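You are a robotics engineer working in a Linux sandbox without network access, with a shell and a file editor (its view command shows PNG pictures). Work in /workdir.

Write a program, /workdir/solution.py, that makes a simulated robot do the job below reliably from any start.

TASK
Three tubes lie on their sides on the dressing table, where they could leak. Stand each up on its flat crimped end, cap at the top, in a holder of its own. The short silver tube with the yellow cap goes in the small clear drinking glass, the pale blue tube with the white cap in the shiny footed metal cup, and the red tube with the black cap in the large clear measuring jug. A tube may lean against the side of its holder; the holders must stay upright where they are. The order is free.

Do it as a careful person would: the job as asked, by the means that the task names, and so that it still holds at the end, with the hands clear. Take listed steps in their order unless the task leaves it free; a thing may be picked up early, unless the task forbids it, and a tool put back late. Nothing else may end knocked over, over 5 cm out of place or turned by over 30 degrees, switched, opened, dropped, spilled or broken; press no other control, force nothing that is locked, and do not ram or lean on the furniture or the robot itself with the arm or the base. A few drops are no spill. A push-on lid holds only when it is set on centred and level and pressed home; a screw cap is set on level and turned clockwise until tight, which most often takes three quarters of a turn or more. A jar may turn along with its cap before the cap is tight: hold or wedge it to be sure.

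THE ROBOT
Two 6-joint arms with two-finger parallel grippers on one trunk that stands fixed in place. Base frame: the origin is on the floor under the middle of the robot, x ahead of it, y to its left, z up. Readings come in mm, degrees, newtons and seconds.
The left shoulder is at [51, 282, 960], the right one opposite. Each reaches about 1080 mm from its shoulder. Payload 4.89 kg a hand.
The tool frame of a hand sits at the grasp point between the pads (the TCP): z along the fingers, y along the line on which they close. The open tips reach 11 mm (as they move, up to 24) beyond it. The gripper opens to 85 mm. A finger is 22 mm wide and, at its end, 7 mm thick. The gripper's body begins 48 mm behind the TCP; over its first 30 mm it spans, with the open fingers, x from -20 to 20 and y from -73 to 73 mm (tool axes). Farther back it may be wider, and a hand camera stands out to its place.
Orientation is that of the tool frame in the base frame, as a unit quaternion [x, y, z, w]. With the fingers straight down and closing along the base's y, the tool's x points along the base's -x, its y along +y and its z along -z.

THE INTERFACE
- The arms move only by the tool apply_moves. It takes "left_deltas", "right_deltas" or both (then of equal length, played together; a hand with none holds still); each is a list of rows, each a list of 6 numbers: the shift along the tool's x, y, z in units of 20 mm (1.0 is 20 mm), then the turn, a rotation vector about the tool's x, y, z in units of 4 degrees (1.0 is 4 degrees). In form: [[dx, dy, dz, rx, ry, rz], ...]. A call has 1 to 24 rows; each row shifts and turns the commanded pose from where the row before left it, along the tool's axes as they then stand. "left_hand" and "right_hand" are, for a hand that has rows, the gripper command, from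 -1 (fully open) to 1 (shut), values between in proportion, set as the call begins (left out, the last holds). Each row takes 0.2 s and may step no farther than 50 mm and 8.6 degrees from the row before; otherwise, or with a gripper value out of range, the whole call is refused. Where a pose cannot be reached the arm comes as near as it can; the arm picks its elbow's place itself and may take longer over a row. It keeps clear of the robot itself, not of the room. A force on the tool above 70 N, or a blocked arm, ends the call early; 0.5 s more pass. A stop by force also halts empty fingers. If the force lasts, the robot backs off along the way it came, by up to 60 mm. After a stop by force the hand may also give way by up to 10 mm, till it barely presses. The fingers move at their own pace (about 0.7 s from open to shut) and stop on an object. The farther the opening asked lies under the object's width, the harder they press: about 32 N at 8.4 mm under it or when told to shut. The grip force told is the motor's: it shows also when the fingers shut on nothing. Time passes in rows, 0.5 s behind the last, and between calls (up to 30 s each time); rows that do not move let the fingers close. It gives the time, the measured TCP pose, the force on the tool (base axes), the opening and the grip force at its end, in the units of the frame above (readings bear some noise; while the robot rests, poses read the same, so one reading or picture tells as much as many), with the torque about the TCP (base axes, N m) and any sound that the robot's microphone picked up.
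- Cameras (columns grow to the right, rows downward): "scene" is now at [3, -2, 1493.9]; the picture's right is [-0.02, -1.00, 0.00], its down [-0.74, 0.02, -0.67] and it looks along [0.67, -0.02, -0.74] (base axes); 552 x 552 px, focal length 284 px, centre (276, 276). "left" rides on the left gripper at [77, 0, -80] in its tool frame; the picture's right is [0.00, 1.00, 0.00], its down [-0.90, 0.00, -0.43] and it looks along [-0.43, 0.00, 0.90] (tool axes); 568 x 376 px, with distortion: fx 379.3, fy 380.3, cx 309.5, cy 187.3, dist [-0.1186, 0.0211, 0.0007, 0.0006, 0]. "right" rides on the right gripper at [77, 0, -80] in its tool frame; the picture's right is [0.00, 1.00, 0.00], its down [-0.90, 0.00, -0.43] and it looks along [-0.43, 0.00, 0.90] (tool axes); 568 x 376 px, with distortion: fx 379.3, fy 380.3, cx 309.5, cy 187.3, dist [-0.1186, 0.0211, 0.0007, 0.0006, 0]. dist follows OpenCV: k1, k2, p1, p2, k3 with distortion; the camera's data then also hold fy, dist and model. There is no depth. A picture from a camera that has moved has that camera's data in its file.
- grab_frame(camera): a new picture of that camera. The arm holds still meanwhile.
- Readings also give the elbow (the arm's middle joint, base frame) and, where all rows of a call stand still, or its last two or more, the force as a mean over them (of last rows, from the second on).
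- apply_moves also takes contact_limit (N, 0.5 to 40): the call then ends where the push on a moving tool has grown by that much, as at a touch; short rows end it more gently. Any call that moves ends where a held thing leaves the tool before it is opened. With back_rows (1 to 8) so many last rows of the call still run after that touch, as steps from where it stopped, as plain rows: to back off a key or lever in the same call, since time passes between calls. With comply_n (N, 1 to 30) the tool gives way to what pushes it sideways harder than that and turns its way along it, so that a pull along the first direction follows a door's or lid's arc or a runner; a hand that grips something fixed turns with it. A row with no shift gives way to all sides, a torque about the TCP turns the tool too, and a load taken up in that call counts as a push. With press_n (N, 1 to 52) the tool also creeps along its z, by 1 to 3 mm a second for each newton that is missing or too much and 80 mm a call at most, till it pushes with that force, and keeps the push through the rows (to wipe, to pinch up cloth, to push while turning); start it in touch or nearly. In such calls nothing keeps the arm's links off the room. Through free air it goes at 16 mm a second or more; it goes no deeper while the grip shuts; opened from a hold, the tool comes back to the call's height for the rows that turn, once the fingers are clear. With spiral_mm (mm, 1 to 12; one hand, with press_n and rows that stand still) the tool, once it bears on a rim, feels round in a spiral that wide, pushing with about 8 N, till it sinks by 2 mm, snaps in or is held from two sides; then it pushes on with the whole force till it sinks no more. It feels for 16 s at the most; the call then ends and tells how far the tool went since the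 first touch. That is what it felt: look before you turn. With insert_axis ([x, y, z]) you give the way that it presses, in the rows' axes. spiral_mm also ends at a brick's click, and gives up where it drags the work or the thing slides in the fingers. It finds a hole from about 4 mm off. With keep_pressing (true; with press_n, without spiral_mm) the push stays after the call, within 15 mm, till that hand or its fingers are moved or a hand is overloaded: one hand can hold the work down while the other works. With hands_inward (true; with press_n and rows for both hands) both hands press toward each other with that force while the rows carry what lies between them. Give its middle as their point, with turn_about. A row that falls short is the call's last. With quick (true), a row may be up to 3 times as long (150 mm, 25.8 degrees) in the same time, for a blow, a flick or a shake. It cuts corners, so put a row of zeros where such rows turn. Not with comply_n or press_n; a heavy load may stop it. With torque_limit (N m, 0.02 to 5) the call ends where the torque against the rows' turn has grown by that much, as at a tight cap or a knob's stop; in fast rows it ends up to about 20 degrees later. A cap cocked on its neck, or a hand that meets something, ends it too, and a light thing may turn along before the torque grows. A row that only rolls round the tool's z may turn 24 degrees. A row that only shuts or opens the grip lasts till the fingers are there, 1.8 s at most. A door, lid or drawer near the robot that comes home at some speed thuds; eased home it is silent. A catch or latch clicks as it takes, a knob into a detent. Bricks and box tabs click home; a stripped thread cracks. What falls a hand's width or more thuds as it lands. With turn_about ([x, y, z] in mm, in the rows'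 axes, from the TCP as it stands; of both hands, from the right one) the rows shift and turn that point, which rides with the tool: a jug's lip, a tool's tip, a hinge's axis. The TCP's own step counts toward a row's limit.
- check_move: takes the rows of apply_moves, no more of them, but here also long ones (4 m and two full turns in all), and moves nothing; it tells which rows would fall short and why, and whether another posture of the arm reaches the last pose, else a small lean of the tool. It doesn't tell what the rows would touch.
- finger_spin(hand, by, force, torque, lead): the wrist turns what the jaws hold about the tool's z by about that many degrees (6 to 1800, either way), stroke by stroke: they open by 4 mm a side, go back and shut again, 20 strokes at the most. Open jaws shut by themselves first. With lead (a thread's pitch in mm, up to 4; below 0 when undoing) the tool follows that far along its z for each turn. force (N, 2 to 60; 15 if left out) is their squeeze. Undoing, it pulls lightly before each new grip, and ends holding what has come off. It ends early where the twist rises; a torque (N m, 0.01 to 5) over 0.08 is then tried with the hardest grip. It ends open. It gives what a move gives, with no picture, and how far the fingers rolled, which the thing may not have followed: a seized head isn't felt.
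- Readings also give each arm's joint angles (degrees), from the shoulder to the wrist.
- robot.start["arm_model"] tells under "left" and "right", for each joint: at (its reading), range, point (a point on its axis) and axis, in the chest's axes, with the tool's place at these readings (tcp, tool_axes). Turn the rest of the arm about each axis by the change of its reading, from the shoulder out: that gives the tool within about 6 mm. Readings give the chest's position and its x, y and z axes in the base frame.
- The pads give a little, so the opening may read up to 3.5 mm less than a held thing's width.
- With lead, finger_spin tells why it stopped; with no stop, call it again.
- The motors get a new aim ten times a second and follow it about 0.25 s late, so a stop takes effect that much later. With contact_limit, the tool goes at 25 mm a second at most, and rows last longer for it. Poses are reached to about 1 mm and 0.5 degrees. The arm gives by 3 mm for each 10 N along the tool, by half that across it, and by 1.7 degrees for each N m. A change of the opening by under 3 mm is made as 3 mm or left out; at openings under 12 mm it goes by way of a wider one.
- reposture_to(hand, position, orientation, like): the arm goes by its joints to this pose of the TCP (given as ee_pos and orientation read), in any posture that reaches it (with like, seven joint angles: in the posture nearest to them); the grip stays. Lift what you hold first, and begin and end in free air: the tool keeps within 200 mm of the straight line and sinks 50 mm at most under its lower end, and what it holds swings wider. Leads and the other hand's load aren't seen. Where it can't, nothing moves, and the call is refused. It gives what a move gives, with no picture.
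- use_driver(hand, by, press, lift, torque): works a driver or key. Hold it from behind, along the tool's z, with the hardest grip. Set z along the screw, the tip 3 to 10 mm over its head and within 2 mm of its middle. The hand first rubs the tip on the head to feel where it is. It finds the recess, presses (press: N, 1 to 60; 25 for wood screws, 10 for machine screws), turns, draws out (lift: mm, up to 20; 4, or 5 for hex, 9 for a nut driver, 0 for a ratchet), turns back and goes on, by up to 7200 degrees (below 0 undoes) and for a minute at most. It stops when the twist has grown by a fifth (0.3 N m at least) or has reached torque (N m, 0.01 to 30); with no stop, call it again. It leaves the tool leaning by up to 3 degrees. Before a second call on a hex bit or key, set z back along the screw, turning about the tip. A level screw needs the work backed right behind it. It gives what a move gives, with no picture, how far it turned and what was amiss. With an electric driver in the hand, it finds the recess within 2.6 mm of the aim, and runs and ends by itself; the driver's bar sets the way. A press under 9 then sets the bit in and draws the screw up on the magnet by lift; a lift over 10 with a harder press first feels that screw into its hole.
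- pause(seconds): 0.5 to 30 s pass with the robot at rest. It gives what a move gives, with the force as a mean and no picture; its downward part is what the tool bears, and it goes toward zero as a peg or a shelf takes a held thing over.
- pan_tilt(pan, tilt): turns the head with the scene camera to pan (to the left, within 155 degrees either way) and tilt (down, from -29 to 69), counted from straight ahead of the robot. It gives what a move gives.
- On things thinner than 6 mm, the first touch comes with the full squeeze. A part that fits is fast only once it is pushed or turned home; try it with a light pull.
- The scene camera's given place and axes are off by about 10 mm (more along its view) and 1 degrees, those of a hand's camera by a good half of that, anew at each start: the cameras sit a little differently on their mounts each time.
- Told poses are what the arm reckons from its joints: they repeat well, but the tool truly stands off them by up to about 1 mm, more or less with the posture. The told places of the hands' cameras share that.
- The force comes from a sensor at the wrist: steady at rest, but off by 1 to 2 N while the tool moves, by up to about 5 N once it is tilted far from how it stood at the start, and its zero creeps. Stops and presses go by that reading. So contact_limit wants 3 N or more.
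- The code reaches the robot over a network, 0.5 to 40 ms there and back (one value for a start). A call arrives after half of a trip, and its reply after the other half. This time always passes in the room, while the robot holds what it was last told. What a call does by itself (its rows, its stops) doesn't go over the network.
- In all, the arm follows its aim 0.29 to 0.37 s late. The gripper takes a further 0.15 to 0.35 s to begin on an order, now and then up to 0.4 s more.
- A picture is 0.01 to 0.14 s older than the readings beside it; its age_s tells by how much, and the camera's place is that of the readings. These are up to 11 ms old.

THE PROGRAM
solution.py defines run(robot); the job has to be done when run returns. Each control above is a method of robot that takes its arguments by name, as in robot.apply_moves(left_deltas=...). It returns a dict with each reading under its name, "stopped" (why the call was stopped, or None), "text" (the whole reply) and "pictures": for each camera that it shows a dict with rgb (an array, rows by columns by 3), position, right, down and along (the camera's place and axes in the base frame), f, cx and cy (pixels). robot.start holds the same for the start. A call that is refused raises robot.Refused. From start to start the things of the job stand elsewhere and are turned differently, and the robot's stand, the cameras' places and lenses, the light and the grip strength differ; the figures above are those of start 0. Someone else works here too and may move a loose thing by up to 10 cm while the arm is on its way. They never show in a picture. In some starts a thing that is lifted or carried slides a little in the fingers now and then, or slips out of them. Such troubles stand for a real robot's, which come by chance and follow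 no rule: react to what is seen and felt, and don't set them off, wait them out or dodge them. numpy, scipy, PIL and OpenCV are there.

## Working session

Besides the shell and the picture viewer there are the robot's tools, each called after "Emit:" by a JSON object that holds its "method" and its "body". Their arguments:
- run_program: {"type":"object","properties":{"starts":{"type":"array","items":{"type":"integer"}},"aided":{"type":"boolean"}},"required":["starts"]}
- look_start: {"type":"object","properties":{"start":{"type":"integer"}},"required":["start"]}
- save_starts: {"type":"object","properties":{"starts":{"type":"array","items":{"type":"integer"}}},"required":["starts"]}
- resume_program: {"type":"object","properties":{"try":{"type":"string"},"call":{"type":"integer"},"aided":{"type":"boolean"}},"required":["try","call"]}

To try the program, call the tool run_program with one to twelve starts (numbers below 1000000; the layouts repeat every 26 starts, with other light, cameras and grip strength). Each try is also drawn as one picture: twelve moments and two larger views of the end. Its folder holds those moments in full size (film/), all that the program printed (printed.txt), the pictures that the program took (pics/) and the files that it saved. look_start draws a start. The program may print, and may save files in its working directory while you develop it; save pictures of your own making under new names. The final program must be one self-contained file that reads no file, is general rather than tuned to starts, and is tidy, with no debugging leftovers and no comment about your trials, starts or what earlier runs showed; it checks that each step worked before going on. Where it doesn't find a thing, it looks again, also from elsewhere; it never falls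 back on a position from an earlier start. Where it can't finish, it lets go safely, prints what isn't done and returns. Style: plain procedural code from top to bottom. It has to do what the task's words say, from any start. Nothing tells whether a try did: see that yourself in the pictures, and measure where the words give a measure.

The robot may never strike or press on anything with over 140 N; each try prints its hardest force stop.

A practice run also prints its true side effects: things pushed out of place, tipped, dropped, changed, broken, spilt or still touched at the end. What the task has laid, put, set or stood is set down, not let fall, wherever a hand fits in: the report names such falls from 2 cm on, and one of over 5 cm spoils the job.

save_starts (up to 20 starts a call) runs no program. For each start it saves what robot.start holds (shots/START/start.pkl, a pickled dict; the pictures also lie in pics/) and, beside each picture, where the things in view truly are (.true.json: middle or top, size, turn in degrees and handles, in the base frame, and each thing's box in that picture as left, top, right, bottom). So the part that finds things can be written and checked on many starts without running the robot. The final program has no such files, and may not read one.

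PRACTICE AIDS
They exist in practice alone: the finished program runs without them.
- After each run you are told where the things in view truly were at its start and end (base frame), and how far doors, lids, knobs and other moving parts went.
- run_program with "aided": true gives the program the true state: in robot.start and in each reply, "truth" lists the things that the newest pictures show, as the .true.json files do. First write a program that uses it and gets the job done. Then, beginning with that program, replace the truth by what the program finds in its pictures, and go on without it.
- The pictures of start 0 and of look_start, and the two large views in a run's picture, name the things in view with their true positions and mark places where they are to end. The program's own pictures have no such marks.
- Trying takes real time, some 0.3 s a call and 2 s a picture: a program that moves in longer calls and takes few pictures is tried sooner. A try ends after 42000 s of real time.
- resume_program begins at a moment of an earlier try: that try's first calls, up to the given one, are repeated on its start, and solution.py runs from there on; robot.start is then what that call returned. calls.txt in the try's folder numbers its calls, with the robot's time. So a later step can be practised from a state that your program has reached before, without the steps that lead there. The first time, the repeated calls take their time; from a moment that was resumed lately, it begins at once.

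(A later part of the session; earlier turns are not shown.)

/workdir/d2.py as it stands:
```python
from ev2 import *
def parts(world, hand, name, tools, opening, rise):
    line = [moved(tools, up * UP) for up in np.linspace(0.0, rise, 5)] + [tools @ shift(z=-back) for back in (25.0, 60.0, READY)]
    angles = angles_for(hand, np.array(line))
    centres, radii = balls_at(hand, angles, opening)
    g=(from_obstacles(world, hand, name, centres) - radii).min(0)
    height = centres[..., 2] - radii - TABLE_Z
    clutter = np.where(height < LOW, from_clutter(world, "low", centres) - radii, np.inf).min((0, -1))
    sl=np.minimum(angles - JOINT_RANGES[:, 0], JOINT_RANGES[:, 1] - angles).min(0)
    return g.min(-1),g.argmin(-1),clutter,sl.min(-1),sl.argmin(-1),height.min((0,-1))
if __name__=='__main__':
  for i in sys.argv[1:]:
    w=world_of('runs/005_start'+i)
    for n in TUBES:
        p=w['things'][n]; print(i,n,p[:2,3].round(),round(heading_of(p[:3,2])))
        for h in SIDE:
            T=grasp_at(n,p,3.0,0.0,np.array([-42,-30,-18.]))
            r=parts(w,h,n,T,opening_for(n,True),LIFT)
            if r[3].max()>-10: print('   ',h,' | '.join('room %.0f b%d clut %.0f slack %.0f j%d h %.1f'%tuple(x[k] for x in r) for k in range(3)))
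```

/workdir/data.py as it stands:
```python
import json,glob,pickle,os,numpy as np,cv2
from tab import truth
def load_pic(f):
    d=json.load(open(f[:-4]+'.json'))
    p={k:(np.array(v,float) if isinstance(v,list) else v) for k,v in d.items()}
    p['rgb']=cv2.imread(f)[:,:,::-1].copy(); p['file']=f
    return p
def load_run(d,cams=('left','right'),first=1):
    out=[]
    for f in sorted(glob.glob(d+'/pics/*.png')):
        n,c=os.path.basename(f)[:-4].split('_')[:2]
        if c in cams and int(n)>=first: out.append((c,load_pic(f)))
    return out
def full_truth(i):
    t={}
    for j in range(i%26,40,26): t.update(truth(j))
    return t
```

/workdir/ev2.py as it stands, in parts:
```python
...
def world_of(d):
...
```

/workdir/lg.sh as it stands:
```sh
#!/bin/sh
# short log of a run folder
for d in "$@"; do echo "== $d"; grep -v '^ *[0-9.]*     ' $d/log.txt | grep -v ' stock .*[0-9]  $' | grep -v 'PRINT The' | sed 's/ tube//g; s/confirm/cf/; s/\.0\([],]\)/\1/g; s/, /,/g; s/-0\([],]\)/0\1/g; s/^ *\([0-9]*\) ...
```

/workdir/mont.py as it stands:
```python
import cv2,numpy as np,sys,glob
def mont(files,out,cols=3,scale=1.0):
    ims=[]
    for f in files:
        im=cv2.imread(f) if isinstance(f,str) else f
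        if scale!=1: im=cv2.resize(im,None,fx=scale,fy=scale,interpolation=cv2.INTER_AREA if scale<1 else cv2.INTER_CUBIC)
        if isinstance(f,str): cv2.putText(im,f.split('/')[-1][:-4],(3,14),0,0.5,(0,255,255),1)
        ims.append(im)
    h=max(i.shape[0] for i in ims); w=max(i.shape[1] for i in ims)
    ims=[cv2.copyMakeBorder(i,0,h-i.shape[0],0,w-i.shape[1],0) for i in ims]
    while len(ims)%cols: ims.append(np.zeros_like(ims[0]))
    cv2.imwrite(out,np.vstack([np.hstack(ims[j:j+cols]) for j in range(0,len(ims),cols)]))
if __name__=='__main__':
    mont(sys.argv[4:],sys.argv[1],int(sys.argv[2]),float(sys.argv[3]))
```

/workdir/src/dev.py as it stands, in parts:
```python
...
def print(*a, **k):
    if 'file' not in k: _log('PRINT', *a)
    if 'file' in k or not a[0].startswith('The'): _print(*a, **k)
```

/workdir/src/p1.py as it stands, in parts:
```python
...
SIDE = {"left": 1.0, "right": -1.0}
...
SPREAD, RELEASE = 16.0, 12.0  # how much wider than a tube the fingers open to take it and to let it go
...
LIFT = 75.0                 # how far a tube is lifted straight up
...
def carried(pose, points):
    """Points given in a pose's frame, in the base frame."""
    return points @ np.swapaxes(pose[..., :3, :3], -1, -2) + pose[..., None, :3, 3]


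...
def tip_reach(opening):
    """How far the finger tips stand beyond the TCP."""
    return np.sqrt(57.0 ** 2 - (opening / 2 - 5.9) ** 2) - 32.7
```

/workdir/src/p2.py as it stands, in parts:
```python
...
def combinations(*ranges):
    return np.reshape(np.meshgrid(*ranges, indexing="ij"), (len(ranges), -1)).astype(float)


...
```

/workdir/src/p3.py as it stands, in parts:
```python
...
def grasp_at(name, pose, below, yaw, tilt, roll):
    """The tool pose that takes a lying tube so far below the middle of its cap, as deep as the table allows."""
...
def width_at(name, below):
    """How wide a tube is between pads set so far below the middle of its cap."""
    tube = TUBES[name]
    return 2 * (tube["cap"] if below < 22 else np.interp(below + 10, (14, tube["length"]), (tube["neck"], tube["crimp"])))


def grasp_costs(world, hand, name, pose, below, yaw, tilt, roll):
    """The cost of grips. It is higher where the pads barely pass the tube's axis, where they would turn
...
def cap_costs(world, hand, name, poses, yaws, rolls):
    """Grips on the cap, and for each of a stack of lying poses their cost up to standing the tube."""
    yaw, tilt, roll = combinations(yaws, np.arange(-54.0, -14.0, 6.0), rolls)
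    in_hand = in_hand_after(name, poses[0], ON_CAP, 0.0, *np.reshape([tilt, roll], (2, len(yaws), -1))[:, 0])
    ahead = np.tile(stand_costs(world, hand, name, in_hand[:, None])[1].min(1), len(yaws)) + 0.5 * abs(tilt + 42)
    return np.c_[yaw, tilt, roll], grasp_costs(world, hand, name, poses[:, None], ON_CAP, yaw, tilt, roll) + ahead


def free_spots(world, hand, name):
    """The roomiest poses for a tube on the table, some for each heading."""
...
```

Emit:
{"method": "run_program", "body": {"starts": [2,6,16,17,18,19,20,21,22,23,24,25]}}

```text
start 2: the program ran to its end; ended at 467 s after 230 calls; force stops 0; side effects: none; picture: runs/014_start2/film.png
truly, at the start (base frame, mm): foot cream tube middle [685.0, 154.0, 830.0], turned 64.0 degrees; rinse cup top [778.0, -172.0, 826.0], turned -105.0 degrees; hand cream tube middle [900.0, 312.0, 829.0], turned 156.0 degrees; tumbler top [763.0, 319.0, 834.0], turned 172.0 degrees; hair gloss tube middle [794.0, -240.0, 829.0], turned -59.0 degrees; jug top [750.0, -542.0, 824.0], turned -178.0 degrees; rinsing glass middle [778.0, -172.0, 868.0], turned -105.0 degrees; foot cream cap middle [636.0, 177.0, 837.0], turned 64.0 degrees; measuring jug middle [735.0, -543.0, 892.0], turned -178.0 degrees; hair gloss cap middle [857.0, -203.0, 835.0], turned -59.0 degrees; toothbrush tumbler middle [763.0, 319.0, 871.0], turned 172.0 degrees; sponge middle [940.0, -260.0, 836.0]; makeup brush middle [930.0, -420.0, 836.0], turned 90.0 degrees
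truly, at the end (base frame, mm): foot cream tube middle [789.0, -169.0, 882.0], turned -79.0 degrees; rinse cup top [778.0, -172.0, 826.0], turned -105.0 degrees; hand cream tube middle [766.0, 331.0, 898.0], turned 171.0 degrees; tumbler top [763.0, 319.0, 834.0], turned 172.0 degrees; hair gloss tube middle [778.0, -533.0, 898.0], turned -70.0 degrees; jug top [750.0, -542.0, 824.0], turned -178.0 degrees; hand cream cap middle [767.0, 341.0, 961.0], turned 171.0 degrees
truly, parts that move: towel warmer door turns from 0 (shut) to 80 (open) degrees: -0 at the start, -0 to -0 on the way, -0 at the end; towel warmer switch turns from -10 (shut) to 10 (open) degrees: -10 at the start, -10 to -10 on the way, -10 at the end; cleaner start button slides from 0 (shut) to 3 (open) mm: -0 at the start, -0 to -0 on the way, -0 at the end; top left table drawer slides from 0 (shut) to 380 (open) mm: 0 at the start, 0 to 0 on the way, 0 at the end; top right table drawer slides from 0 (shut) to 380 (open) mm: 0 at the start, 0 to 0 on the way, 0 at the end

start 6: the program ran to its end; ended at 796 s after 391 calls; force stops 0; side effects: none; picture: runs/014_start6/film.png
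truly, at the start (base frame, mm): foot cream tube middle [850.0, 141.0, 830.0], turned -78.0 degrees; rinse cup top [932.0, 25.0, 826.0], turned -6.0 degrees; hand cream tube middle [1074.0, 140.0, 829.0], turned -94.0 degrees; tumbler top [922.0, 242.0, 834.0], turned -114.0 degrees; hair gloss tube middle [809.0, -121.0, 829.0], turned 153.0 degrees; jug top [783.0, -453.0, 824.0], turned 17.0 degrees; toothbrush tumbler middle [922.0, 242.0, 871.0], turned -114.0 degrees; measuring jug middle [797.0, -449.0, 892.0], turned 17.0 degrees; foot cream cap middle [903.0, 153.0, 837.0], turned -78.0 degrees
truly, at the end (base frame, mm): foot cream tube middle [944.0, 24.0, 882.0], turned -89.0 degrees; rinse cup top [932.0, 25.0, 826.0], turned -6.0 degrees; hand cream tube middle [931.0, 251.0, 899.0], turned -40.0 degrees; tumbler top [922.0, 242.0, 834.0], turned -114.0 degrees; hair gloss tube middle [797.0, -435.0, 898.0], turned 141.0 degrees; jug top [783.0, -453.0, 824.0], turned 17.0 degrees; light switch middle [461.0, -812.0, 1174.0], turned to 6.0 degrees (shut -6.0, open 6.0)
truly, parts that move: light switch turns from -6 (shut) to 6 (open) degrees: 6 at the start, 6 to 6 on the way, 6 at the end; cleaner start button slides from 0 (shut) to 3 (open) mm: -0 at the start, -0 to -0 on the way, -0 at the end; top right table drawer slides from 0 (shut) to 380 (open) mm: 0 at the start, 0 to 0 on the way, 0 at the end; towel warmer switch turns from -10 (shut) to 10 (open) degrees: -10 at the start, -10 to -10 on the way, -10 at the end; top left table drawer slides from 0 (shut) to 380 (open) mm: 0 at the start, 0 to 0 on the way, 0 at the end; ultrasonic cleaner lid turns from 0 (shut) to 100 (open) degrees: -0 at the start, -0 to -0 on the way, -0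 at the end; towel warmer door turns from 0 (shut) to 80 (open) degrees: -0 at the start, -0 to -0 on the way, -0 at the end
Looking again: the red tube slipped out of the fingers.
Looking again: the silver tube is no longer where it was.
Looking again: the blue tube is no longer where it was.
Looking again: the blue tube is no longer where it was.

start 16: the program ran to its end; ended at 553 s after 269 calls; force stops 0; side effects: none; picture: runs/014_start16/film.png
truly, at the start (base frame, mm): foot cream tube middle [899.0, 20.0, 830.0], turned -42.0 degrees; rinse cup top [876.0, -170.0, 826.0], turned 101.0 degrees; hand cream tube middle [768.0, 234.0, 829.0], turned -7.0 degrees; tumbler top [796.0, 374.0, 834.0], turned 85.0 degrees; hair gloss tube middle [835.0, -200.0, 829.0], turned -135.0 degrees; jug top [806.0, -501.0, 824.0], turned 8.0 degrees; hand cream cap middle [777.0, 296.0, 836.0], turned -7.0 degrees; toothbrush tumbler middle [796.0, 374.0, 871.0], turned 85.0 degrees; foot cream cap middle [935.0, 62.0, 837.0], turned -42.0 degrees
truly, at the end (base frame, mm): foot cream tube middle [882.0, -179.0, 882.0], turned -142.0 degrees; rinse cup top [876.0, -170.0, 826.0], turned 101.0 degrees; hand cream tube middle [796.0, 386.0, 898.0], turned -1.0 degrees; tumbler top [796.0, 374.0, 834.0], turned 85.0 degrees; hair gloss tube middle [830.0, -487.0, 899.0], turned -62.0 degrees; jug top [806.0, -501.0, 824.0], turned 8.0 degrees; hand cream cap middle [796.0, 397.0, 960.0], turned -1.0 degrees
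truly, parts that move: top left table drawer slides from 0 (shut) to 380 (open) mm: 0 at the start, 0 to 0 on the way, 0 at the end; towel warmer switch turns from -10 (shut) to 10 (open) degrees: -10 at the start, -10 to -10 on the way, -10 at the end; towel warmer door turns from 0 (shut) to 80 (open) degrees: -0 at the start, -0 to -0 on the way, -0 at the end; top right table drawer slides from 0 (shut) to 380 (open) mm: 0 at the start, 0 to 0 on the way, 0 at the end; cleaner start button slides from 0 (shut) to 3 (open) mm: -0 at the start, -0 to -0 on the way, -0 at the end; ultrasonic cleaner lid turns from 0 (shut) to 100 (open) degrees: -0 at the start, -0 to -0 on the way, -0 at the end

start 17: the program ran to its end; ended at 539 s after 267 calls; force stops 0; side effects: none; picture: runs/014_start17/film.png
truly, at the start (base frame, mm): foot cream tube middle [927.0, 114.0, 830.0], turned 105.0 degrees; rinse cup top [880.0, -236.0, 826.0], turned 97.0 degrees; hand cream tube middle [930.0, 291.0, 829.0], turned 70.0 degrees; tumbler top [802.0, 95.0, 834.0], turned -58.0 degrees; hair gloss tube middle [857.0, -12.0, 829.0], turned 142.0 degrees; jug top [821.0, -535.0, 824.0], turned -52.0 degrees; toothbrush tumbler middle [802.0, 95.0, 871.0], turned -58.0 degrees; rinsing glass middle [880.0, -236.0, 868.0], turned 97.0 degrees
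truly, at the end (base frame, mm): foot cream tube middle [887.0, -245.0, 882.0], turned -154.0 degrees; rinse cup top [880.0, -236.0, 826.0], turned 97.0 degrees; hand cream tube middle [803.0, 81.0, 899.0], turned -3.0 degrees; tumbler top [802.0, 95.0, 834.0], turned -58.0 degrees; hair gloss tube middle [843.0, -540.0, 897.0], turned 79.0 degrees; jug top [821.0, -535.0, 824.0], turned -52.0 degrees
truly, parts that move: towel warmer switch turns from -10 (shut) to 10 (open) degrees: -10 at the start, -10 to -10 on the way, -10 at the end; towel warmer door turns from 0 (shut) to 80 (open) degrees: -0 at the start, -0 to -0 on the way, -0 at the end; top left table drawer slides from 0 (shut) to 380 (open) mm: 0 at the start, 0 to 0 on the way, 0 at the end; cleaner start button slides from 0 (shut) to 3 (open) mm: -0 at the start, -0 to -0 on the way, -0 at the end; top right table drawer slides from 0 (shut) to 380 (open) mm: 0 at the start, 0 to 0 on the way, 0 at the end; ultrasonic cleaner lid turns from 0 (shut) to 100 (open) degrees: -0 at the start, -0 to -0 on the way, -0 at the end

start 18: the program ran to its end; ended at 597 s after 301 calls; force stops 0; side effects: none; picture: runs/014_start18/film.png
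truly, at the start (base frame, mm): foot cream tube middle [967.0, 173.0, 830.0], turned 107.0 degrees; rinse cup top [737.0, 15.0, 826.0], turned 25.0 degrees; hand cream tube middle [730.0, 264.0, 829.0], turned 161.0 degrees; tumbler top [794.0, 405.0, 834.0], turned -84.0 degrees; hair gloss tube middle [817.0, -178.0, 829.0], turned -121.0 degrees; jug top [767.0, -334.0, 824.0], turned -131.0 degrees; toothbrush tumbler middle [794.0, 405.0, 871.0], turned -84.0 degrees; measuring jug middle [757.0, -345.0, 892.0], turned -131.0 degrees; hand cream cap middle [709.0, 205.0, 836.0], turned 161.0 degrees; rinsing glass middle [737.0, 15.0, 868.0], turned 25.0 degrees; hair gloss cap middle [880.0, -216.0, 834.0], turned -121.0 degrees; top left table drawer middle [860.0, 460.0, 692.0], slid to 0.0 (shut 0.0, open 380.0); vitamin capsule middle [1020.0, 465.0, 828.0], turned -14.0 degrees; capsule dish middle [1020.0, 480.0, 829.0], turned 0.0 degrees
truly, at the end (base frame, mm): foot cream tube middle [745.0, 22.0, 882.0], turned 144.0 degrees; rinse cup top [737.0, 15.0, 826.0], turned 25.0 degrees; hand cream tube middle [805.0, 402.0, 898.0], turned -105.0 degrees; tumbler top [794.0, 405.0, 834.0], turned -84.0 degrees; hair gloss tube middle [775.0, -310.0, 897.0], turned -21.0 degrees; jug top [767.0, -334.0, 824.0], turned -131.0 degrees; night light middle [582.0, 779.0, 1218.0], turned -90.0 degrees; hair gloss cap middle [784.0, -291.0, 968.0], turned -21.0 degrees
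truly, parts that move: top left table drawer slides from 0 (shut) to 380 (open) mm: 0 at the start, 0 to 0 on the way, 0 at the end; towel warmer door turns from 0 (shut) to 80 (open) degrees: -0 at the start, -0 to -0 on the way, -0 at the end; towel warmer switch turns from -10 (shut) to 10 (open) degrees: -10 at the start, -10 to -10 on the way, -10 at the end; hair dryer switch slides from 0 (shut) to 12 (open) mm: -0 at the start, -0 to -0 on the way, -0 at the end; top right table drawer slides from 0 (shut) to 380 (open) mm: 0 at the start, 0 to 0 on the way, 0 at the end; cleaner start button slides from 0 (shut) to 3 (open) mm: -0 at the start, -0 to -0 on the way, -0 at the end; ultrasonic cleaner lid turns from 0 (shut) to 100 (open) degrees: -0 at the start, -0 to -0 on the way, -0 at the end
Looking again: the fingers didn't close on the silver tube as they should.
Looking again: the silver tube slipped out of the fingers.

start 19: the program ran to its end; ended at 303 s after 155 calls; force stops 0; side effects: none; picture: runs/014_start19/film.png
truly, at the start (base frame, mm): foot cream tube middle [830.0, 157.0, 830.0], turned -1.0 degrees; rinse cup top [789.0, -46.0, 826.0], turned -143.0 degrees; hand cream tube middle [836.0, 264.0, 829.0], turned 97.0 degrees; tumbler top [685.0, 304.0, 834.0], turned 167.0 degrees; hair gloss tube middle [685.0, -152.0, 829.0], turned 20.0 degrees; jug top [751.0, -514.0, 824.0], turned -93.0 degrees; toothbrush tumbler middle [685.0, 304.0, 871.0], turned 167.0 degrees; hand cream cap middle [774.0, 256.0, 836.0], turned 97.0 degrees; foot cream cap middle [831.0, 211.0, 837.0], turned -1.0 degrees; hair gloss cap middle [659.0, -83.0, 835.0], turned 20.0 degrees; rinsing glass middle [789.0,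 -46.0, 868.0], turned -143.0 degrees; measuring jug middle [750.0, -529.0, 892.0], turned -93.0 degrees
truly, at the end (base frame, mm): foot cream tube middle [800.0, -43.0, 882.0], turned -70.0 degrees; rinse cup top [789.0, -46.0, 826.0], turned -143.0 degrees; hand cream tube middle [689.0, 315.0, 898.0], turned -10.0 degrees; tumbler top [685.0, 304.0, 834.0], turned 167.0 degrees; hair gloss tube middle [775.0, -511.0, 898.0], turned -92.0 degrees; jug top [751.0, -514.0, 824.0], turned -93.0 degrees; hand cream cap middle [692.0, 325.0, 961.0], turned -10.0 degrees; hair gloss cap middle [794.0, -511.0, 970.0], turned -92.0 degrees; toothbrush tumbler middle [685.0, 304.0, 871.0], turned 167.0 degrees
truly, parts that move: towel warmer door turns from 0 (shut) to 80 (open) degrees: -0 at the start, -0 to -0 on the way, -0 at the end; top right table drawer slides from 0 (shut) to 380 (open) mm: 0 at the start, 0 to 0 on the way, 0 at the end; cleaner start button slides from 0 (shut) to 3 (open) mm: -0 at the start, -0 to -0 on the way, -0 at the end; ultrasonic cleaner lid turns from 0 (shut) to 100 (open) degrees: -0 at the start, -0 to -0 on the way, -0 at the end; top left table drawer slides from 0 (shut) to 380 (open) mm: 0 at the start, 0 to 0 on the way, 0 at the end; towel warmer switch turns from -10 (shut) to 10 (open) degrees: -10 at the start, -10 to -10 on the way, -10 at the end

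start 20: the program ran to its end; ended at 469 s after 230 calls; force stops 0; side effects: none; picture: runs/014_start20/film.png
truly, at the start (base frame, mm): foot cream tube middle [811.0, 113.0, 830.0], turned 95.0 degrees; rinse cup top [816.0, -58.0, 826.0], turned 55.0 degrees; hand cream tube middle [914.0, 277.0, 829.0], turned -95.0 degrees; tumbler top [796.0, 389.0, 834.0], turned 67.0 degrees; hair gloss tube middle [765.0, -280.0, 829.0], turned -177.0 degrees; jug top [788.0, -418.0, 824.0], turned 73.0 degrees; toothbrush tumbler middle [796.0, 389.0, 871.0], turned 67.0 degrees; foot cream cap middle [756.0, 107.0, 837.0], turned 95.0 degrees; hair gloss cap middle [769.0, -353.0, 835.0], turned -177.0 degrees; measuring jug middle [793.0, -404.0, 892.0], turned 73.0 degrees; rinsing glass middle [816.0, -58.0, 868.0], turned 55.0 degrees
truly, at the end (base frame, mm): foot cream tube middle [814.0, -46.0, 883.0], turned 6.0 degrees; rinse cup top [816.0, -58.0, 826.0], turned 55.0 degrees; hand cream tube middle [806.0, 384.0, 898.0], turned -119.0 degrees; tumbler top [796.0, 389.0, 834.0], turned 67.0 degrees; hair gloss tube middle [806.0, -406.0, 897.0], turned -49.0 degrees; jug top [788.0, -418.0, 824.0], turned 73.0 degrees
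truly, parts that move: top left table drawer slides from 0 (shut) to 380 (open) mm: 0 at the start, 0 to 0 on the way, 0 at the end; cleaner start button slides from 0 (shut) to 3 (open) mm: -0 at the start, -0 to -0 on the way, -0 at the end; towel warmer switch turns from -10 (shut) to 10 (open) degrees: -10 at the start, -10 to -10 on the way, -10 at the end; towel warmer door turns from 0 (shut) to 80 (open) degrees: -0 at the start, -0 to -0 on the way, -0 at the end; top right table drawer slides from 0 (shut) to 380 (open) mm: 0 at the start, 0 to 0 on the way, 0 at the end

start 21: the program ran to its end; ended at 454 s after 229 calls; force stops 0; side effects: none; picture: runs/014_start21/film.png
truly, at the start (base frame, mm): foot cream tube middle [744.0, 136.0, 830.0], turned 28.0 degrees; rinse cup top [809.0, -51.0, 826.0], turned -26.0 degrees; hand cream tube middle [887.0, 259.0, 829.0], turned -65.0 degrees; tumbler top [903.0, 160.0, 834.0], turned 89.0 degrees; hair gloss tube middle [788.0, -194.0, 829.0], turned -119.0 degrees; jug top [853.0, -354.0, 824.0], turned -91.0 degrees; foot cream cap middle [717.0, 183.0, 837.0], turned 28.0 degrees; toothbrush tumbler middle [903.0, 160.0, 871.0], turned 89.0 degrees; rinsing glass middle [809.0, -51.0, 868.0], turned -26.0 degrees; measuring jug middle [853.0, -369.0, 892.0], turned -91.0 degrees; hair gloss cap middle [852.0, -230.0, 834.0], turned -119.0 degrees; hand cream cap middle [943.0, 287.0, 836.0], turned -65.0 degrees
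truly, at the end (base frame, mm): foot cream tube middle [820.0, -48.0, 882.0], turned -74.0 degrees; rinse cup top [809.0, -51.0, 826.0], turned -26.0 degrees; hand cream tube middle [912.0, 167.0, 898.0], turned -51.0 degrees; tumbler top [903.0, 160.0, 834.0], turned 89.0 degrees; hair gloss tube middle [864.0, -379.0, 898.0], turned -150.0 degrees; jug top [853.0, -354.0, 824.0], turned -91.0 degrees
truly, parts that move: towel warmer door turns from 0 (shut) to 80 (open) degrees: -0 at the start, -0 to -0 on the way, -0 at the end; top left table drawer slides from 0 (shut) to 380 (open) mm: 0 at the start, 0 to 0 on the way, 0 at the end; towel warmer switch turns from -10 (shut) to 10 (open) degrees: -10 at the start, -10 to -10 on the way, -10 at the end; cleaner start button slides from 0 (shut) to 3 (open) mm: -0 at the start, -0 to -0 on the way, -0 at the end; ultrasonic cleaner lid turns from 0 (shut) to 100 (open) degrees: -0 at the start, -0 to -0 on the way, -0 at the end; top right table drawer slides from 0 (shut) to 380 (open) mm: 0 at the start, 0 to 0 on the way, 0 at the end; hair dryer switch slides from 0 (shut) to 12 (open) mm: -0 at the start, -0 to -0 on the way, -0 at the end

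start 22: the program ran to its end; ended at 305 s after 149 calls; force stops 0; side effects: none; picture: runs/014_start22/film.png
truly, at the start (base frame, mm): foot cream tube middle [832.0, 196.0, 830.0], turned 142.0 degrees; rinse cup top [761.0, -21.0, 826.0], turned -120.0 degrees; hand cream tube middle [1015.0, 208.0, 829.0], turned 93.0 degrees; tumbler top [944.0, 370.0, 834.0], turned -172.0 degrees; hair gloss tube middle [774.0, -94.0, 829.0], turned -61.0 degrees; jug top [719.0, -258.0, 824.0], turned -116.0 degrees; measuring jug middle [713.0, -271.0, 892.0], turned -116.0 degrees; rinsing glass middle [761.0, -21.0, 868.0], turned -120.0 degrees; hair gloss cap middle [839.0, -59.0, 835.0], turned -61.0 degrees; sponge middle [940.0, -210.0, 836.0]; makeup brush middle [930.0, -370.0, 836.0], turned 90.0 degrees; foundation cap middle [1000.0, -305.0, 897.0], turned -70.0 degrees; electric toothbrush middle [1000.0, -120.0, 935.0], turned 0.0 degrees; foundation bottle middle [1000.0, -305.0, 855.0], turned -70.0 degrees
truly, at the end (base frame, mm): foot cream tube middle [773.0, -17.0, 883.0], turned 113.0 degrees; rinse cup top [761.0, -21.0, 826.0], turned -120.0 degrees; hand cream tube middle [1015.0, 208.0, 829.0], turned 93.0 degrees; tumbler top [944.0, 370.0, 834.0], turned -172.0 degrees; hair gloss tube middle [726.0, -283.0, 898.0], turned -176.0 degrees; jug top [719.0, -258.0, 824.0], turned -116.0 degrees; hair gloss cap middle [727.0, -300.0, 970.0], turned -176.0 degrees
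truly, parts that move: towel warmer door turns from 0 (shut) to 80 (open) degrees: -0 at the start, -0 to -0 on the way, -0 at the end; towel warmer switch turns from -10 (shut) to 10 (open) degrees: -10 at the start, -10 to -10 on the way, -10 at the end; top left table drawer slides from 0 (shut) to 380 (open) mm: 0 at the start, 0 to 0 on the way, 0 at the end; cleaner start button slides from 0 (shut) to 3 (open) mm: -0 at the start, -0 to -0 on the way, -0 at the end; ultrasonic cleaner lid turns from 0 (shut) to 100 (open) degrees: -0 at the start, -0 to -0 on the way, -0 at the end; top right table drawer slides from 0 (shut) to 380 (open) mm: 0 at the start, 0 to 0 on the way, 0 at the end
Not done: the blue tube isn't seen standing in the metal cup.

start 23: the program ran to its end; ended at 583 s after 296 calls; force stops 0; side effects: none; picture: runs/014_start23/film.png
truly, at the start (base frame, mm): foot cream tube middle [699.0, 224.0, 830.0], turned 6.0 degrees; rinse cup top [845.0, 128.0, 826.0], turned 14.0 degrees; hand cream tube middle [950.0, 232.0, 832.0], turned -123.0 degrees; tumbler top [769.0, 507.0, 834.0], turned -178.0 degrees; hair gloss tube middle [761.0, -24.0, 829.0], turned -78.0 degrees; jug top [828.0, -149.0, 824.0], turned 67.0 degrees; foot cream cap middle [692.0, 279.0, 837.0], turned 6.0 degrees; toothbrush tumbler middle [769.0, 507.0, 871.0], turned -178.0 degrees; rinsing glass middle [845.0, 128.0, 868.0], turned 14.0 degrees
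truly, at the end (base frame, mm): foot cream tube middle [854.0, 134.0, 882.0], turned -63.0 degrees; rinse cup top [845.0, 128.0, 826.0], turned 14.0 degrees; hand cream tube middle [782.0, 505.0, 899.0], turned 81.0 degrees; tumbler top [769.0, 507.0, 834.0], turned -178.0 degrees; hair gloss tube middle [852.0, -139.0, 898.0], turned -68.0 degrees; jug top [828.0, -149.0, 824.0], turned 67.0 degrees; night light middle [582.0, 829.0, 1218.0], turned -90.0 degrees; hand cream cap middle [789.0, 505.0, 961.0], turned 82.0 degrees
truly, parts that move: towel warmer door turns from 0 (shut) to 80 (open) degrees: -0 at the start, -0 to -0 on the way, -0 at the end; top left table drawer slides from 0 (shut) to 380 (open) mm: 0 at the start, 0 to 0 on the way, 0 at the end; towel warmer switch turns from -10 (shut) to 10 (open) degrees: -10 at the start, -10 to -10 on the way, -10 at the end; cleaner start button slides from 0 (shut) to 3 (open) mm: -0 at the start, -0 to -0 on the way, -0 at the end; ultrasonic cleaner lid turns from 0 (shut) to 100 (open) degrees: -0 at the start, -0 to -0 on the way, -0 at the end; top right table drawer slides from 0 (shut) to 380 (open) mm: 0 at the start, 0 to 0 on the way, 0 at the end
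Looking again: the blue tube slipped out of the fingers.
Looking again: the blue tube slipped out of the fingers.

start 24: the program ran to its end; ended at 285 s after 151 calls; force stops 0; side effects: none; picture: runs/014_start24/film.png
truly, at the start (base frame, mm): foot cream tube middle [775.0, -40.0, 830.0], turned 152.0 degrees; rinse cup top [633.0, -265.0, 826.0], turned 96.0 degrees; hand cream tube middle [663.0, 244.0, 829.0], turned -10.0 degrees; tumbler top [822.0, 246.0, 834.0], turned -151.0 degrees; hair gloss tube middle [697.0, -123.0, 829.0], turned -131.0 degrees; jug top [706.0, -467.0, 824.0], turned -175.0 degrees; rinsing glass middle [633.0, -265.0, 868.0], turned 96.0 degrees; hand cream cap middle [675.0, 306.0, 836.0], turned -10.0 degrees; hair gloss cap middle [752.0, -172.0, 835.0], turned -131.0 degrees; foot cream cap middle [748.0, -88.0, 837.0], turned 152.0 degrees; toothbrush tumbler middle [822.0, 246.0, 871.0], turned -151.0 degrees; measuring jug middle [691.0, -468.0, 892.0], turned -175.0 degrees
truly, at the end (base frame, mm): foot cream tube middle [628.0, -276.0, 882.0], turned 155.0 degrees; rinse cup top [633.0, -265.0, 826.0], turned 95.0 degrees; hand cream tube middle [834.0, 252.0, 899.0], turned -58.0 degrees; tumbler top [822.0, 246.0, 834.0], turned -151.0 degrees; hair gloss tube middle [692.0, -489.0, 898.0], turned 152.0 degrees; jug top [706.0, -467.0, 824.0], turned -175.0 degrees; foot cream cap middle [624.0, -285.0, 936.0], turned 155.0 degrees; hair gloss cap middle [685.0, -504.0, 970.0], turned 152.0 degrees; measuring jug middle [691.0, -468.0, 892.0], turned -175.0 degrees; rinsing glass middle [633.0, -265.0, 868.0], turned 95.0 degrees
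truly, parts that move: towel warmer door turns from 0 (shut) to 80 (open) degrees: -0 at the start, -0 to -0 on the way, -0 at the end; towel warmer switch turns from -10 (shut) to 10 (open) degrees: -10 at the start, -10 to -10 on the way, -10 at the end; cleaner start button slides from 0 (shut) to 3 (open) mm: -0 at the start, -0 to -0 on the way, -0 at the end; top left table drawer slides from 0 (shut) to 380 (open) mm: 0 at the start, 0 to 0 on the way, 0 at the end; top right table drawer slides from 0 (shut) to 380 (open) mm: 0 at the start, 0 to 0 on the way, 0 at the end; light switch turns from -6 (shut) to 6 (open) degrees: 6 at the start, 6 to 6 on the way, 6 at the end

start 25: the program ran to its end; ended at 743 s after 362 calls; force stops 0; side effects: none; picture: runs/014_start25/film.png
truly, at the start (base frame, mm): foot cream tube middle [802.0, 48.0, 830.0], turned -88.0 degrees; rinse cup top [798.0, -69.0, 826.0], turned 87.0 degrees; hand cream tube middle [844.0, 283.0, 829.0], turned -65.0 degrees; tumbler top [753.0, 481.0, 834.0], turned 133.0 degrees; hair gloss tube middle [692.0, -202.0, 829.0], turned -99.0 degrees; jug top [775.0, -427.0, 824.0], turned 9.0 degrees; toothbrush tumbler middle [753.0, 481.0, 871.0], turned 133.0 degrees; hair gloss cap middle [765.0, -214.0, 834.0], turned -99.0 degrees; rinsing glass middle [798.0, -69.0, 868.0], turned 87.0 degrees; measuring jug middle [789.0, -425.0, 892.0], turned 9.0 degrees; hand cream cap middle [900.0, 310.0, 836.0], turned -65.0 degrees
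truly, at the end (base frame, mm): foot cream tube middle [810.0, -66.0, 882.0], turned -82.0 degrees; rinse cup top [798.0, -69.0, 826.0], turned 87.0 degrees; hand cream tube middle [765.0, 485.0, 899.0], turned -67.0 degrees; tumbler top [753.0, 481.0, 834.0], turned 133.0 degrees; hair gloss tube middle [796.0, -440.0, 898.0], turned -118.0 degrees; jug top [775.0, -427.0, 824.0], turned 9.0 degrees; hand cream cap middle [773.0, 487.0, 961.0], turned -67.0 degrees
truly, parts that move: towel warmer door turns from 0 (shut) to 80 (open) degrees: -0 at the start, -0 to -0 on the way, -0 at the end; towel warmer switch turns from -10 (shut) to 10 (open) degrees: -10 at the start, -10 to -10 on the way, -10 at the end; cleaner start button slides from 0 (shut) to 3 (open) mm: -0 at the start, -0 to -0 on the way, -0 at the end; hair dryer switch slides from 0 (shut) to 12 (open) mm: -0 at the start, -0 to -0 on the way, -0 at the end; top right table drawer slides from 0 (shut) to 380 (open) mm: 0 at the start, 0 to 0 on the way, 0 at the end; top left table drawer slides from 0 (shut) to 380 (open) mm: 0 at the start, 0 to 0 on the way, 0 at the end; ultrasonic cleaner lid turns from 0 (shut) to 100 (open) degrees: -0 at the start, -0 to -0 on the way, -0 at the end
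Looking again: the jug isn't round the tube.
Looking again: the jug isn't round the tube.
Looking again: the jug isn't round the tube.
```

```bash
cd /workdir; f() { sed 's/stopped in row/r/; s/the held thing left the tool; the commanded pose is now the measured one/LEFT/; s/Looking again: //' | cut -c1-170; }; ./lg.sh runs/014_start22 | grep -v ' cf \| hold ' | f; tail -4 runs/014_start22/log.txt | head -1 | cut -c1-300; ./lg.sh runs/014_start6 | sed -n '/PLAN (.silver/,$p' | f; ./lg.sh runs/014_start18 | sed -n '/PLAN (.silver/,$p' | grep -v ' hold ' | f | head -20;  ./lg.sh runs/014_start25 | grep 'jug\|PLAN (.red\|lower' | f
```

```text
== runs/014_start22
21 PLAN ('silver','left',[3,8,-24,-10],66,None)
59 squeeze left 32.0 31.6 34.3 True
84 lower -1.2
119 PLAN ('red','right',[3,-16,-6,18],160,'[700,228,834.7] h-90 t86')
154 squeeze right 28.0 28.0 27.6 True
172 lower -1.2
209 PLAN ('red','right',[3,0,-42,0],7,None)
240 squeeze right 28.0 28.4 33.7 True
271 lower -2.3
304 PLAN None
304 PRINT Not done: the blue isn't seen standing in the metal cup.
 304.5 PLAN None
273 PLAN ('silver','left',[3,0,33,0],98,'[798,100,836.7] h-90 t84')
292 cf o12 silver e0.84 c0.61 d[0,1,-1,0,0,0]
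297 cf o13 silver e0.91 c0.00 d[0,0,-1,0,0,0]
297 PRINT the silver is no longer where it was.
329 PLAN ('silver','left',[35,0,7,0],108,'[798,100,836.7] h90 t84')
349 cf o14 silver e0.84 c0.89 d[0,1,0,0,0,0]
354 cf o15 silver e0.81 c0.81 d[0,0,0,0,0,0]
362 squeeze left 33.8 30.4 15.7 True
365 hold o16 silver same 0.59 wide 0.77 d[-1,-1,0,1,-7,0] w 30.4
377 lower 11.3
412 PLAN ('silver','left',[3,0,-42,-10],22,None)
430 cf o17 silver e0.73 c0.89 d[0,1,2,0,0,0]
434 cf o18 silver e0.71 c0.89 d[0,0,0,0,0,0]
441 squeeze left 32.0 31.7 27.2 True
444 hold o19 silver same 0.70 wide 0.72 d[2,0,-2,-1,0,0] w 31.7
450 cf o20 glass e0.67 c0.72 d[2,1,0,0,0,0]
453 hold o21 silver same 0.81 wide 0.81 d[1,-1,1,0,0,0] w 31.7
466 lower 3.3
466 cf o22 glass e0.84 c0.50 d[-3,0,4,0,0,0]
501 PLAN ('blue','left',[90,0,33,0],117,'[798,58,835.7] h60 t84')
522 cf o23 blue e0.69 c0.40 d[0,4,-3,-1,0,0]
527 cf o24 blue e0.65 c0.15 d[0,-1,-1,1,0,0]
527 PRINT the blue is no longer where it was.
560 PLAN ('blue','left',[90,0,33,0],163,'[798,58,835.7] h60 t84')
579 cf o25 blue e0.71 c0.34 d[0,3,-2,0,0,0]
583 cf o26 blue e0.72 c0.18 d[0,1,0,0,0,0]
583 PRINT the blue is no longer where it was.
617 PLAN ('blue','left',[62,164,-45,-10],205,'[798,58,835.7] h60 t84')
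635 cf o27 blue e0.61 c0.81 d[0,7,-4,-1,0,0]
640 cf o28 blue e0.60 c0.87 d[0,0,0,0,0,0]
648 squeeze left 32.6 30.4 17.9 True
651 hold o29 blue same 0.18 wide 0.30 dNone w 30.4
672 lower 5.4
709 PLAN ('blue','left',[3,0,-42,0],0,None)
725 cf o30 blue e0.80 c0.89 d[0,1,2,0,0,0]
730 cf o31 blue e0.80 c0.88 d[0,0,0,0,0,0]
737 squeeze left 30.0 30.1 27.2 True
740 hold o32 blue same 0.83 wide 0.85 d[1,1,-1,0,1,0] w 30.1
746 cf o33 metal cup e0.94 c0.67 d[0,3,0,0,0,0]
749 hold o34 blue same 0.88 wide 0.54 d[1,0,0,0,1,0] w 30.1
762 lower 2.5
762 cf o35 metal cup e0.79 c0.75 d[-3,-1,1,-1,1,0]
795 PLAN None
288 PLAN ('silver','left',[90,0,7,0],139,'[788,230,836.7] h-150 t83')
308 cf o16 silver e0.81 c0.81 d[0,0,0,0,0,0]
312 cf o17 silver e0.80 c0.62 d[0,1,0,0,0,0]
323 squeeze left 40.6 28.0 9.0 False
325 PRINT the fingers didn't close on the silver as they should.
359 PLAN ('silver','left',[62,-8,20,0],131,'[748,228,836.7] h120 t84')
378 cf o18 silver e0.84 c0.73 d[0,-1,-1,0,0,0]
382 cf o19 silver e0.85 c0.36 d[0,0,0,0,0,0]
391 squeeze left 37.1 33.3 17.1 True
409 lower 2.8
442 PLAN ('silver','left',[3,0,-42,-10],24,None)
460 cf o21 silver e0.76 c0.89 d[0,-1,-1,0,0,0]
465 cf o22 silver e0.76 c0.89 d[0,0,0,0,0,0]
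472 squeeze left 32.0 32.0 35.1 True
474 DROP r 7 (left hand): LEFT [([741.9,235.2,897.7],24,0.0)] 
474 PRINT the silver slipped out of the fingers.
505 PLAN ('silver','left',[3,0,-42,0],25,None)
526 cf o23 silver e0.73 c0.89 d[0,-1,-2,0,0,0]
530 cf o24 silver e0.76 c0.89 d[0,0,1,0,0,0]
538 squeeze left 32.0 31.7 35.5 True
21 PLAN ('red','right',[3,0,-24,0],48,None)
59 cf o04 jug e0.64 c0.88 d[0,-2,0,0,0,0]
80 lower 2.5
80 cf o06 jug e0.33 c0.64 d[1,4,0,-1,0,0]
80 PRINT the jug isn't round the.
125 cf o08 jug e0.65 c0.89 d[3,-3,0,0,0,0]
145 lower 5.1
145 cf o10 jug e0.28 c0.33 d[2,-3,0,0,1,0]
145 PRINT the jug isn't round the.
190 cf o12 jug e0.65 c0.86 d[-1,-2,0,0,0,0]
211 lower 3.8
211 cf o14 jug e0.30 c0.33 d[-1,0,-2,0,1,0]
211 PRINT the jug isn't round the.
265 lower 3.1
299 PLAN ('red','right',[3,0,-30,0],25,None)
338 cf o19 jug e0.63 c0.89 d[-1,-1,0,0,0,0]
359 lower 1.1
359 cf o21 jug e0.56 c0.33 d[1,-2,0,0,-1,0]
449 lower 3.9
539 lower 1.2
621 lower 0.6
707 lower 3.0
```

```bash
cd /workdir && python3 mont.py v/m.png 3 0.9 runs/014_start6/o13.jpg runs/014_start6/o24.jpg runs/014_start6/o29.jpg runs/014_start25/o06.jpg runs/014_start25/o10.jpg runs/014_start18/o17.jpg runs/014_start22/pics/009_left.png runs/014_start22/pics/012_left.png runs/014_start22/pics/019_left.png; head -2 runs/014_start22/log.txt; cat > d5.py <<'EOF'
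from d2 import *
def why(w,n,hands=SIDE):
  p=w['things'][n]
  turns = combinations(np.add.outer((0, 180), (-16, -8, 0, 8, 16)).ravel(), np.arange(-45, 47, 13), (0, -10, 10, -18, 18))
  for h in hands:
   for below in (3,35,48,62,76,90):
    c=grasp_costs(w,h,n,p,float(below),*turns)
    T=grasp_at(n,p,float(below),*turns)
    room,b,cl,sl,j,ht=parts(w,h,n,T,width_at(n,below)+SPREAD,LIFT)
    bite = carried(np.linalg.inv(p) @ T, np.array([(x, 0, tip_reach(30)) for x in (-11, 11)]))[..., 0].max(-1)
    sc=np.minimum(np.minimum(room-5,sl),bite-2); k=sc.argmax()
    print(h,below,np.sort(c)[:3].round(),turns[:,k],'room %.0f b%d clut %.0f slack %.0f j%d h %.1f bite %.1f'%(room[k],b[k],cl[k],sl[k],j[k],ht[k],bite[k]))
if __name__=='__main__':
    w=world_of('runs/014_start22'); n='blue tube'; why(w,n,['left'])
    for t in SIDE:
        sp=free_spots(w,t,n);print(t,np.sort(cap_costs(w,t,n,sp,(0,),(0,))[1].min(1))[:5])
EOF
python3 d5.py
```

```text
  21.8 stock 600.0 30.0 gla:h 0.80/0.74 met:h 0.96/0.76 jug:h 0.77/0.94 sil:l 0.68/0.96 sil:s 0.23/0.07 blu:l 0.61/0.83 blu:s 0.24/0.00 red:l 0.89/0.82 red:s 0.24/0.00  
  21.8     gla [760.9, -20.6, 820.0] h0 t0 | met [945.7, 369.1, 820.0] h0 t0 | jug [717.5, -257.2, 820.0] h-120 t0 | sil [865.5, 238.1, 838.2] h52 t84 | blu [1077.5, 206.5, 838.6] h1 t84 | red [837.9, -58.5, 835.8] h29 t85
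left 3 [inf inf inf] [16.  7. 18.] room -17 b46 clut 0 slack -15 j2 h -13.3 bite 5.8
left 35 [inf inf inf] [  8.  46. -18.] room -13 b29 clut 22 slack 39 j2 h 4.3 bite 2.4
left 48 [inf inf inf] [ 16.  46. -18.] room -5 b26 clut 26 slack 41 j1 h 4.2 bite 1.0
left 62 [inf inf inf] [16. 46.  0.] room 0 b29 clut 2 slack 36 j2 h 4.6 bite 8.5
left 76 [inf inf inf] [196. -45.  18.] room 1 b31 clut 13 slack 19 j5 h 4.1 bite -2.2
left 90 [inf inf inf] [-16.  33.  10.] room 5 b31 clut -3 slack 42 j2 h 4.9 bite 0.5
left [0.05109177 0.05109177 0.05109177 0.05109177 0.05109177]
right [inf inf inf inf inf]
```

View /workdir/v/m.png

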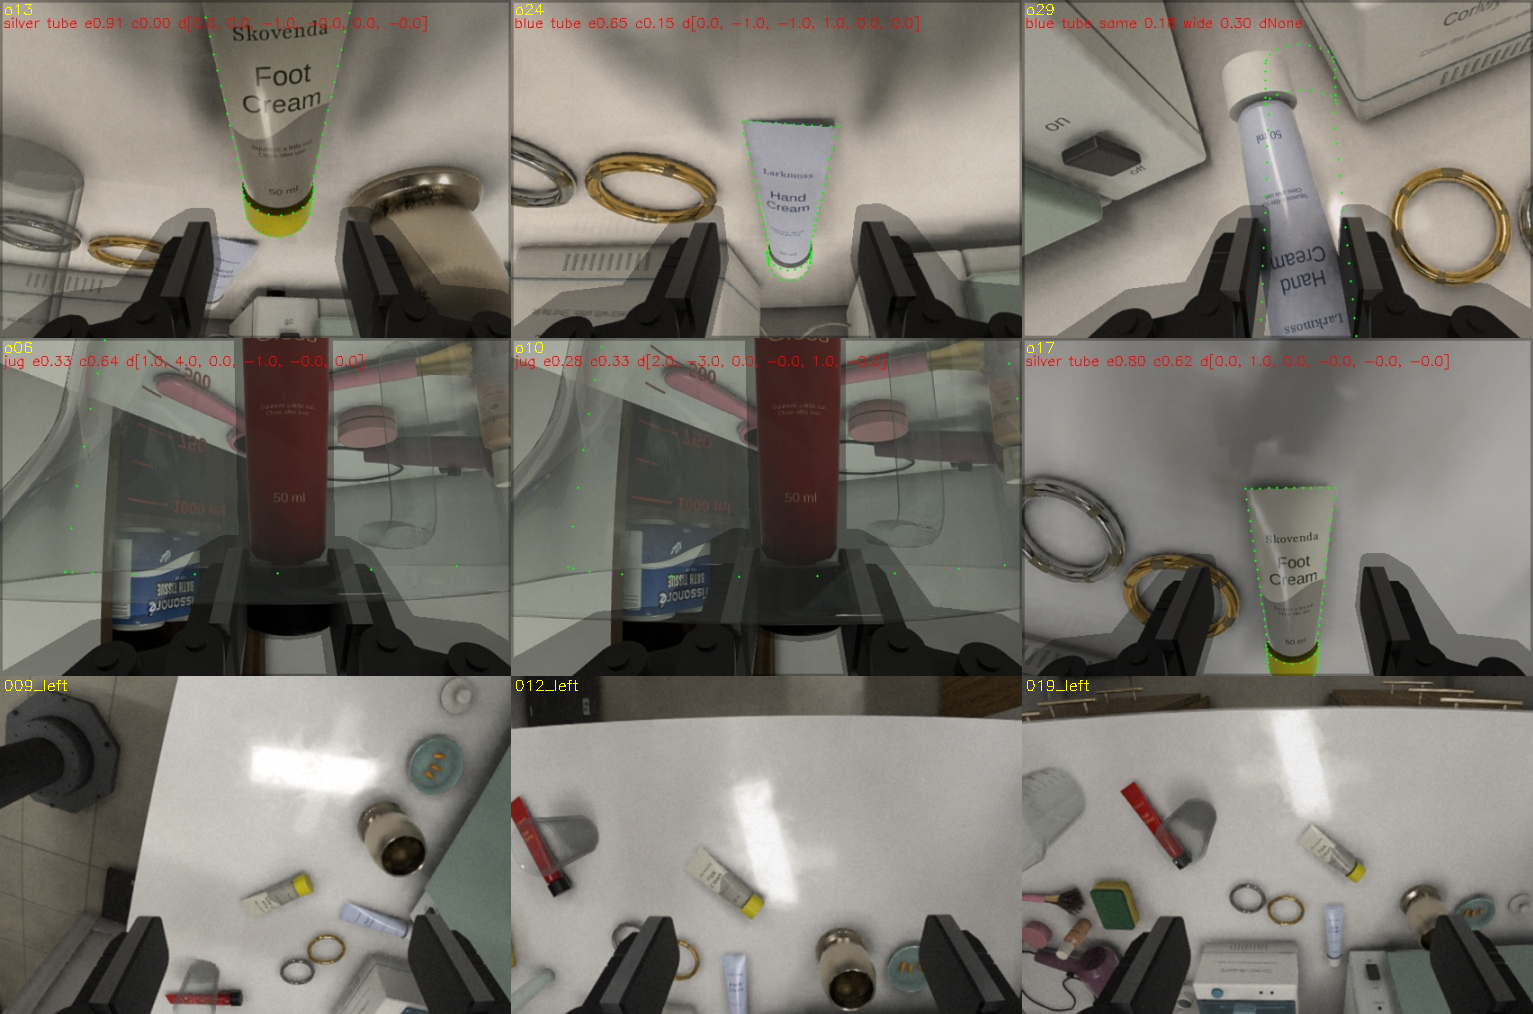

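```bash
cd /workdir && cat tab.py | head -20; cat > mv.py <<'EOF'
import re,sys,glob,numpy as np
from data import full_truth
TN={'sil':('foot cream tube',56),'blu':('hand cream tube',63),'red':('hair gloss tube',74),'gla':('rinse cup',0),'met':('tumbler',0),'jug':('jug',0)}
for d in sys.argv[1:]:
    i=int(d.split('start')[1]); T=full_truth(i%26); last={}; plan=''; out=[]
    for k,(n,L) in TN.items():
        if n in T: last[k]=np.array(T[n][0][:2] if not isinstance(T[n],dict) else (T[n].get('middle') or T[n].get('top'))[:2],float)
    for l in open(d+'/log.txt'):
        if 'PLAN' in l: plan=l.split("'")[1][:3] if "'" in l else ''
        if re.match(r' *[0-9.]+     ',l):
            for m in re.finditer(r'(\w+) \[([^\]]*)\] h(-?\d+) t(\d+)',l):
                p=np.array(eval(m[2]))[:2]; h=np.radians(float(m[3])); p=p-TN[m[1]][1]*np.sin(np.radians(float(m[4])))*np.array([np.cos(h),np.sin(h)])
                if m[1] in last and np.linalg.norm(p-last[m[1]])>9 and m[1]!=plan: out.append('%s@%s:%s'%(m[1],l.split()[0],(p-last[m[1]]).round().astype(int)))
                last[m[1]]=p
    if out: print(d[5:],' '.join(out))
EOF
python3 mv.py runs/01[234]_start*
```

```text
import json,pickle,glob
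import numpy as np
def truth(i):
    t={}
    for c in ['scene','left','right']:
        for x in json.load(open(f'shots/{i}/pics/000_{c}.true.json'))['things']:
            t.setdefault(x['name'],x)
    return t
if __name__=='__main__':
  names=set()
  for i in range(40):
    t=truth(i); names|=set(t)
    s=pickle.load(open(f'shots/{i}/start.pkl','rb'))
    def g(n):
        x=t.get(n)
        if not x: return '-'.center(17)
        c=x.get('centre',x.get('top'))
        return '%4d %4d %3d %4d'%(c[0],c[1],c[2],x['yaw'])
    print('%2d'%i,' | '.join(g(n) for n in ['foot cream tube','rinse cup','hand cream tube','tumbler','hair gloss tube','jug']), s['pictures']['scene']['f'], s['pictures']['left']['f'], s['pictures']['left']['rgb'].shape[0], s['pictures']['scene']['position'][2])
  print(names)Traceback (most recent call last):
  File "/workdir/mv.py", line 7, in <module>
    if n in T: last[k]=np.array(T[n][0][:2] if not isinstance(T[n],dict) else (T[n].get('middle') or T[n].get('top'))[:2],float)
                                                                              ~~~~~~~~~~~~~~~~~~~~~~~~~~~~~~~~~~~~~~~^^^^
TypeError: 'NoneType' object is not subscriptable
```

```bash
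cd /workdir && sed -i "s/T\[n\].get('middle')/T[n].get('centre')/" mv.py && python3 mv.py runs/01[234]_start*; python3 - <<'EOF'
from data import *
import numpy as np
# clutter relative to table (front edge, middle)
W={}
for d in glob.glob('runs/01[234]_start*'):
    w=pickle.load(open(d+'/world.pkl','rb')); W[int(d.split('start')[1])]=(w['front'],w['middle'])
A={}
for i,(f,m) in W.items():
    for n,x in full_truth(i).items():
        c=x.get('centre',x.get('top')); A.setdefault(n,[]).append((c[0]-f,c[1]-m,c[2]-820,*x.get('size',[0,0,0])[:3],x.get('yaw') or 0))
for n,v in A.items():
    v=np.array([r for r in v if len(r)==7],float)
    if len(v) and np.median(v[:,0])>-50 and np.median(v[:,2])>-10: print(n,len(v),np.median(v,0).round().astype(int),np.ptp(v[:,:2],axis=0).round())
EOF
```

```text
012_start3 sil@459.2:[14  7]
013_start10 met@577.5:[11  3] blu@577.5:[13  5]
foot cream tube 26 [188 120  10  43  30 114  25] [268. 257.]
hand cream tube 26 [173 235   9  38  27 130  -7] [350. 302.]
hair gloss tube 26 [ 129 -181    9   36   25  152  -70] [201. 412.]
toothbrush tumbler 22 [150 350  51  78  78 102  28] [277. 390.]
measuring jug 20 [ 113 -427   72  173  120  145  -21] [113. 260.]
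foot cream cap 19 [141 112  17  32  32  20  22] [252. 357.]
hair gloss cap 22 [ 167 -189   14   28   28   20  -73] [248. 557.]
hand cream cap 19 [121 255  16  30  30  20  -7] [240. 395.]
rinsing glass 22 [161 -74  48  74  72  95 -22] [231. 368.]
vitamin capsule 1 [372 435   8  18   7   7 -14] [0. 0.]
capsule dish 1 [372 450   9  80  78  17   0] [0. 0.]
sponge 5 [ 342 -240   16    0    0    0    0] [2. 2.]
makeup brush 5 [ 332 -400   16  173   31   31   90] [2. 2.]
foundation cap 1 [ 400 -335   77   22   22   26  -70] [0. 0.]
electric toothbrush 3 [ 400 -150  115   27   27  231    0] [2. 0.]
foundation bottle 2 [ 401 -335   35   32   32   71  -70] [2. 0.]
```

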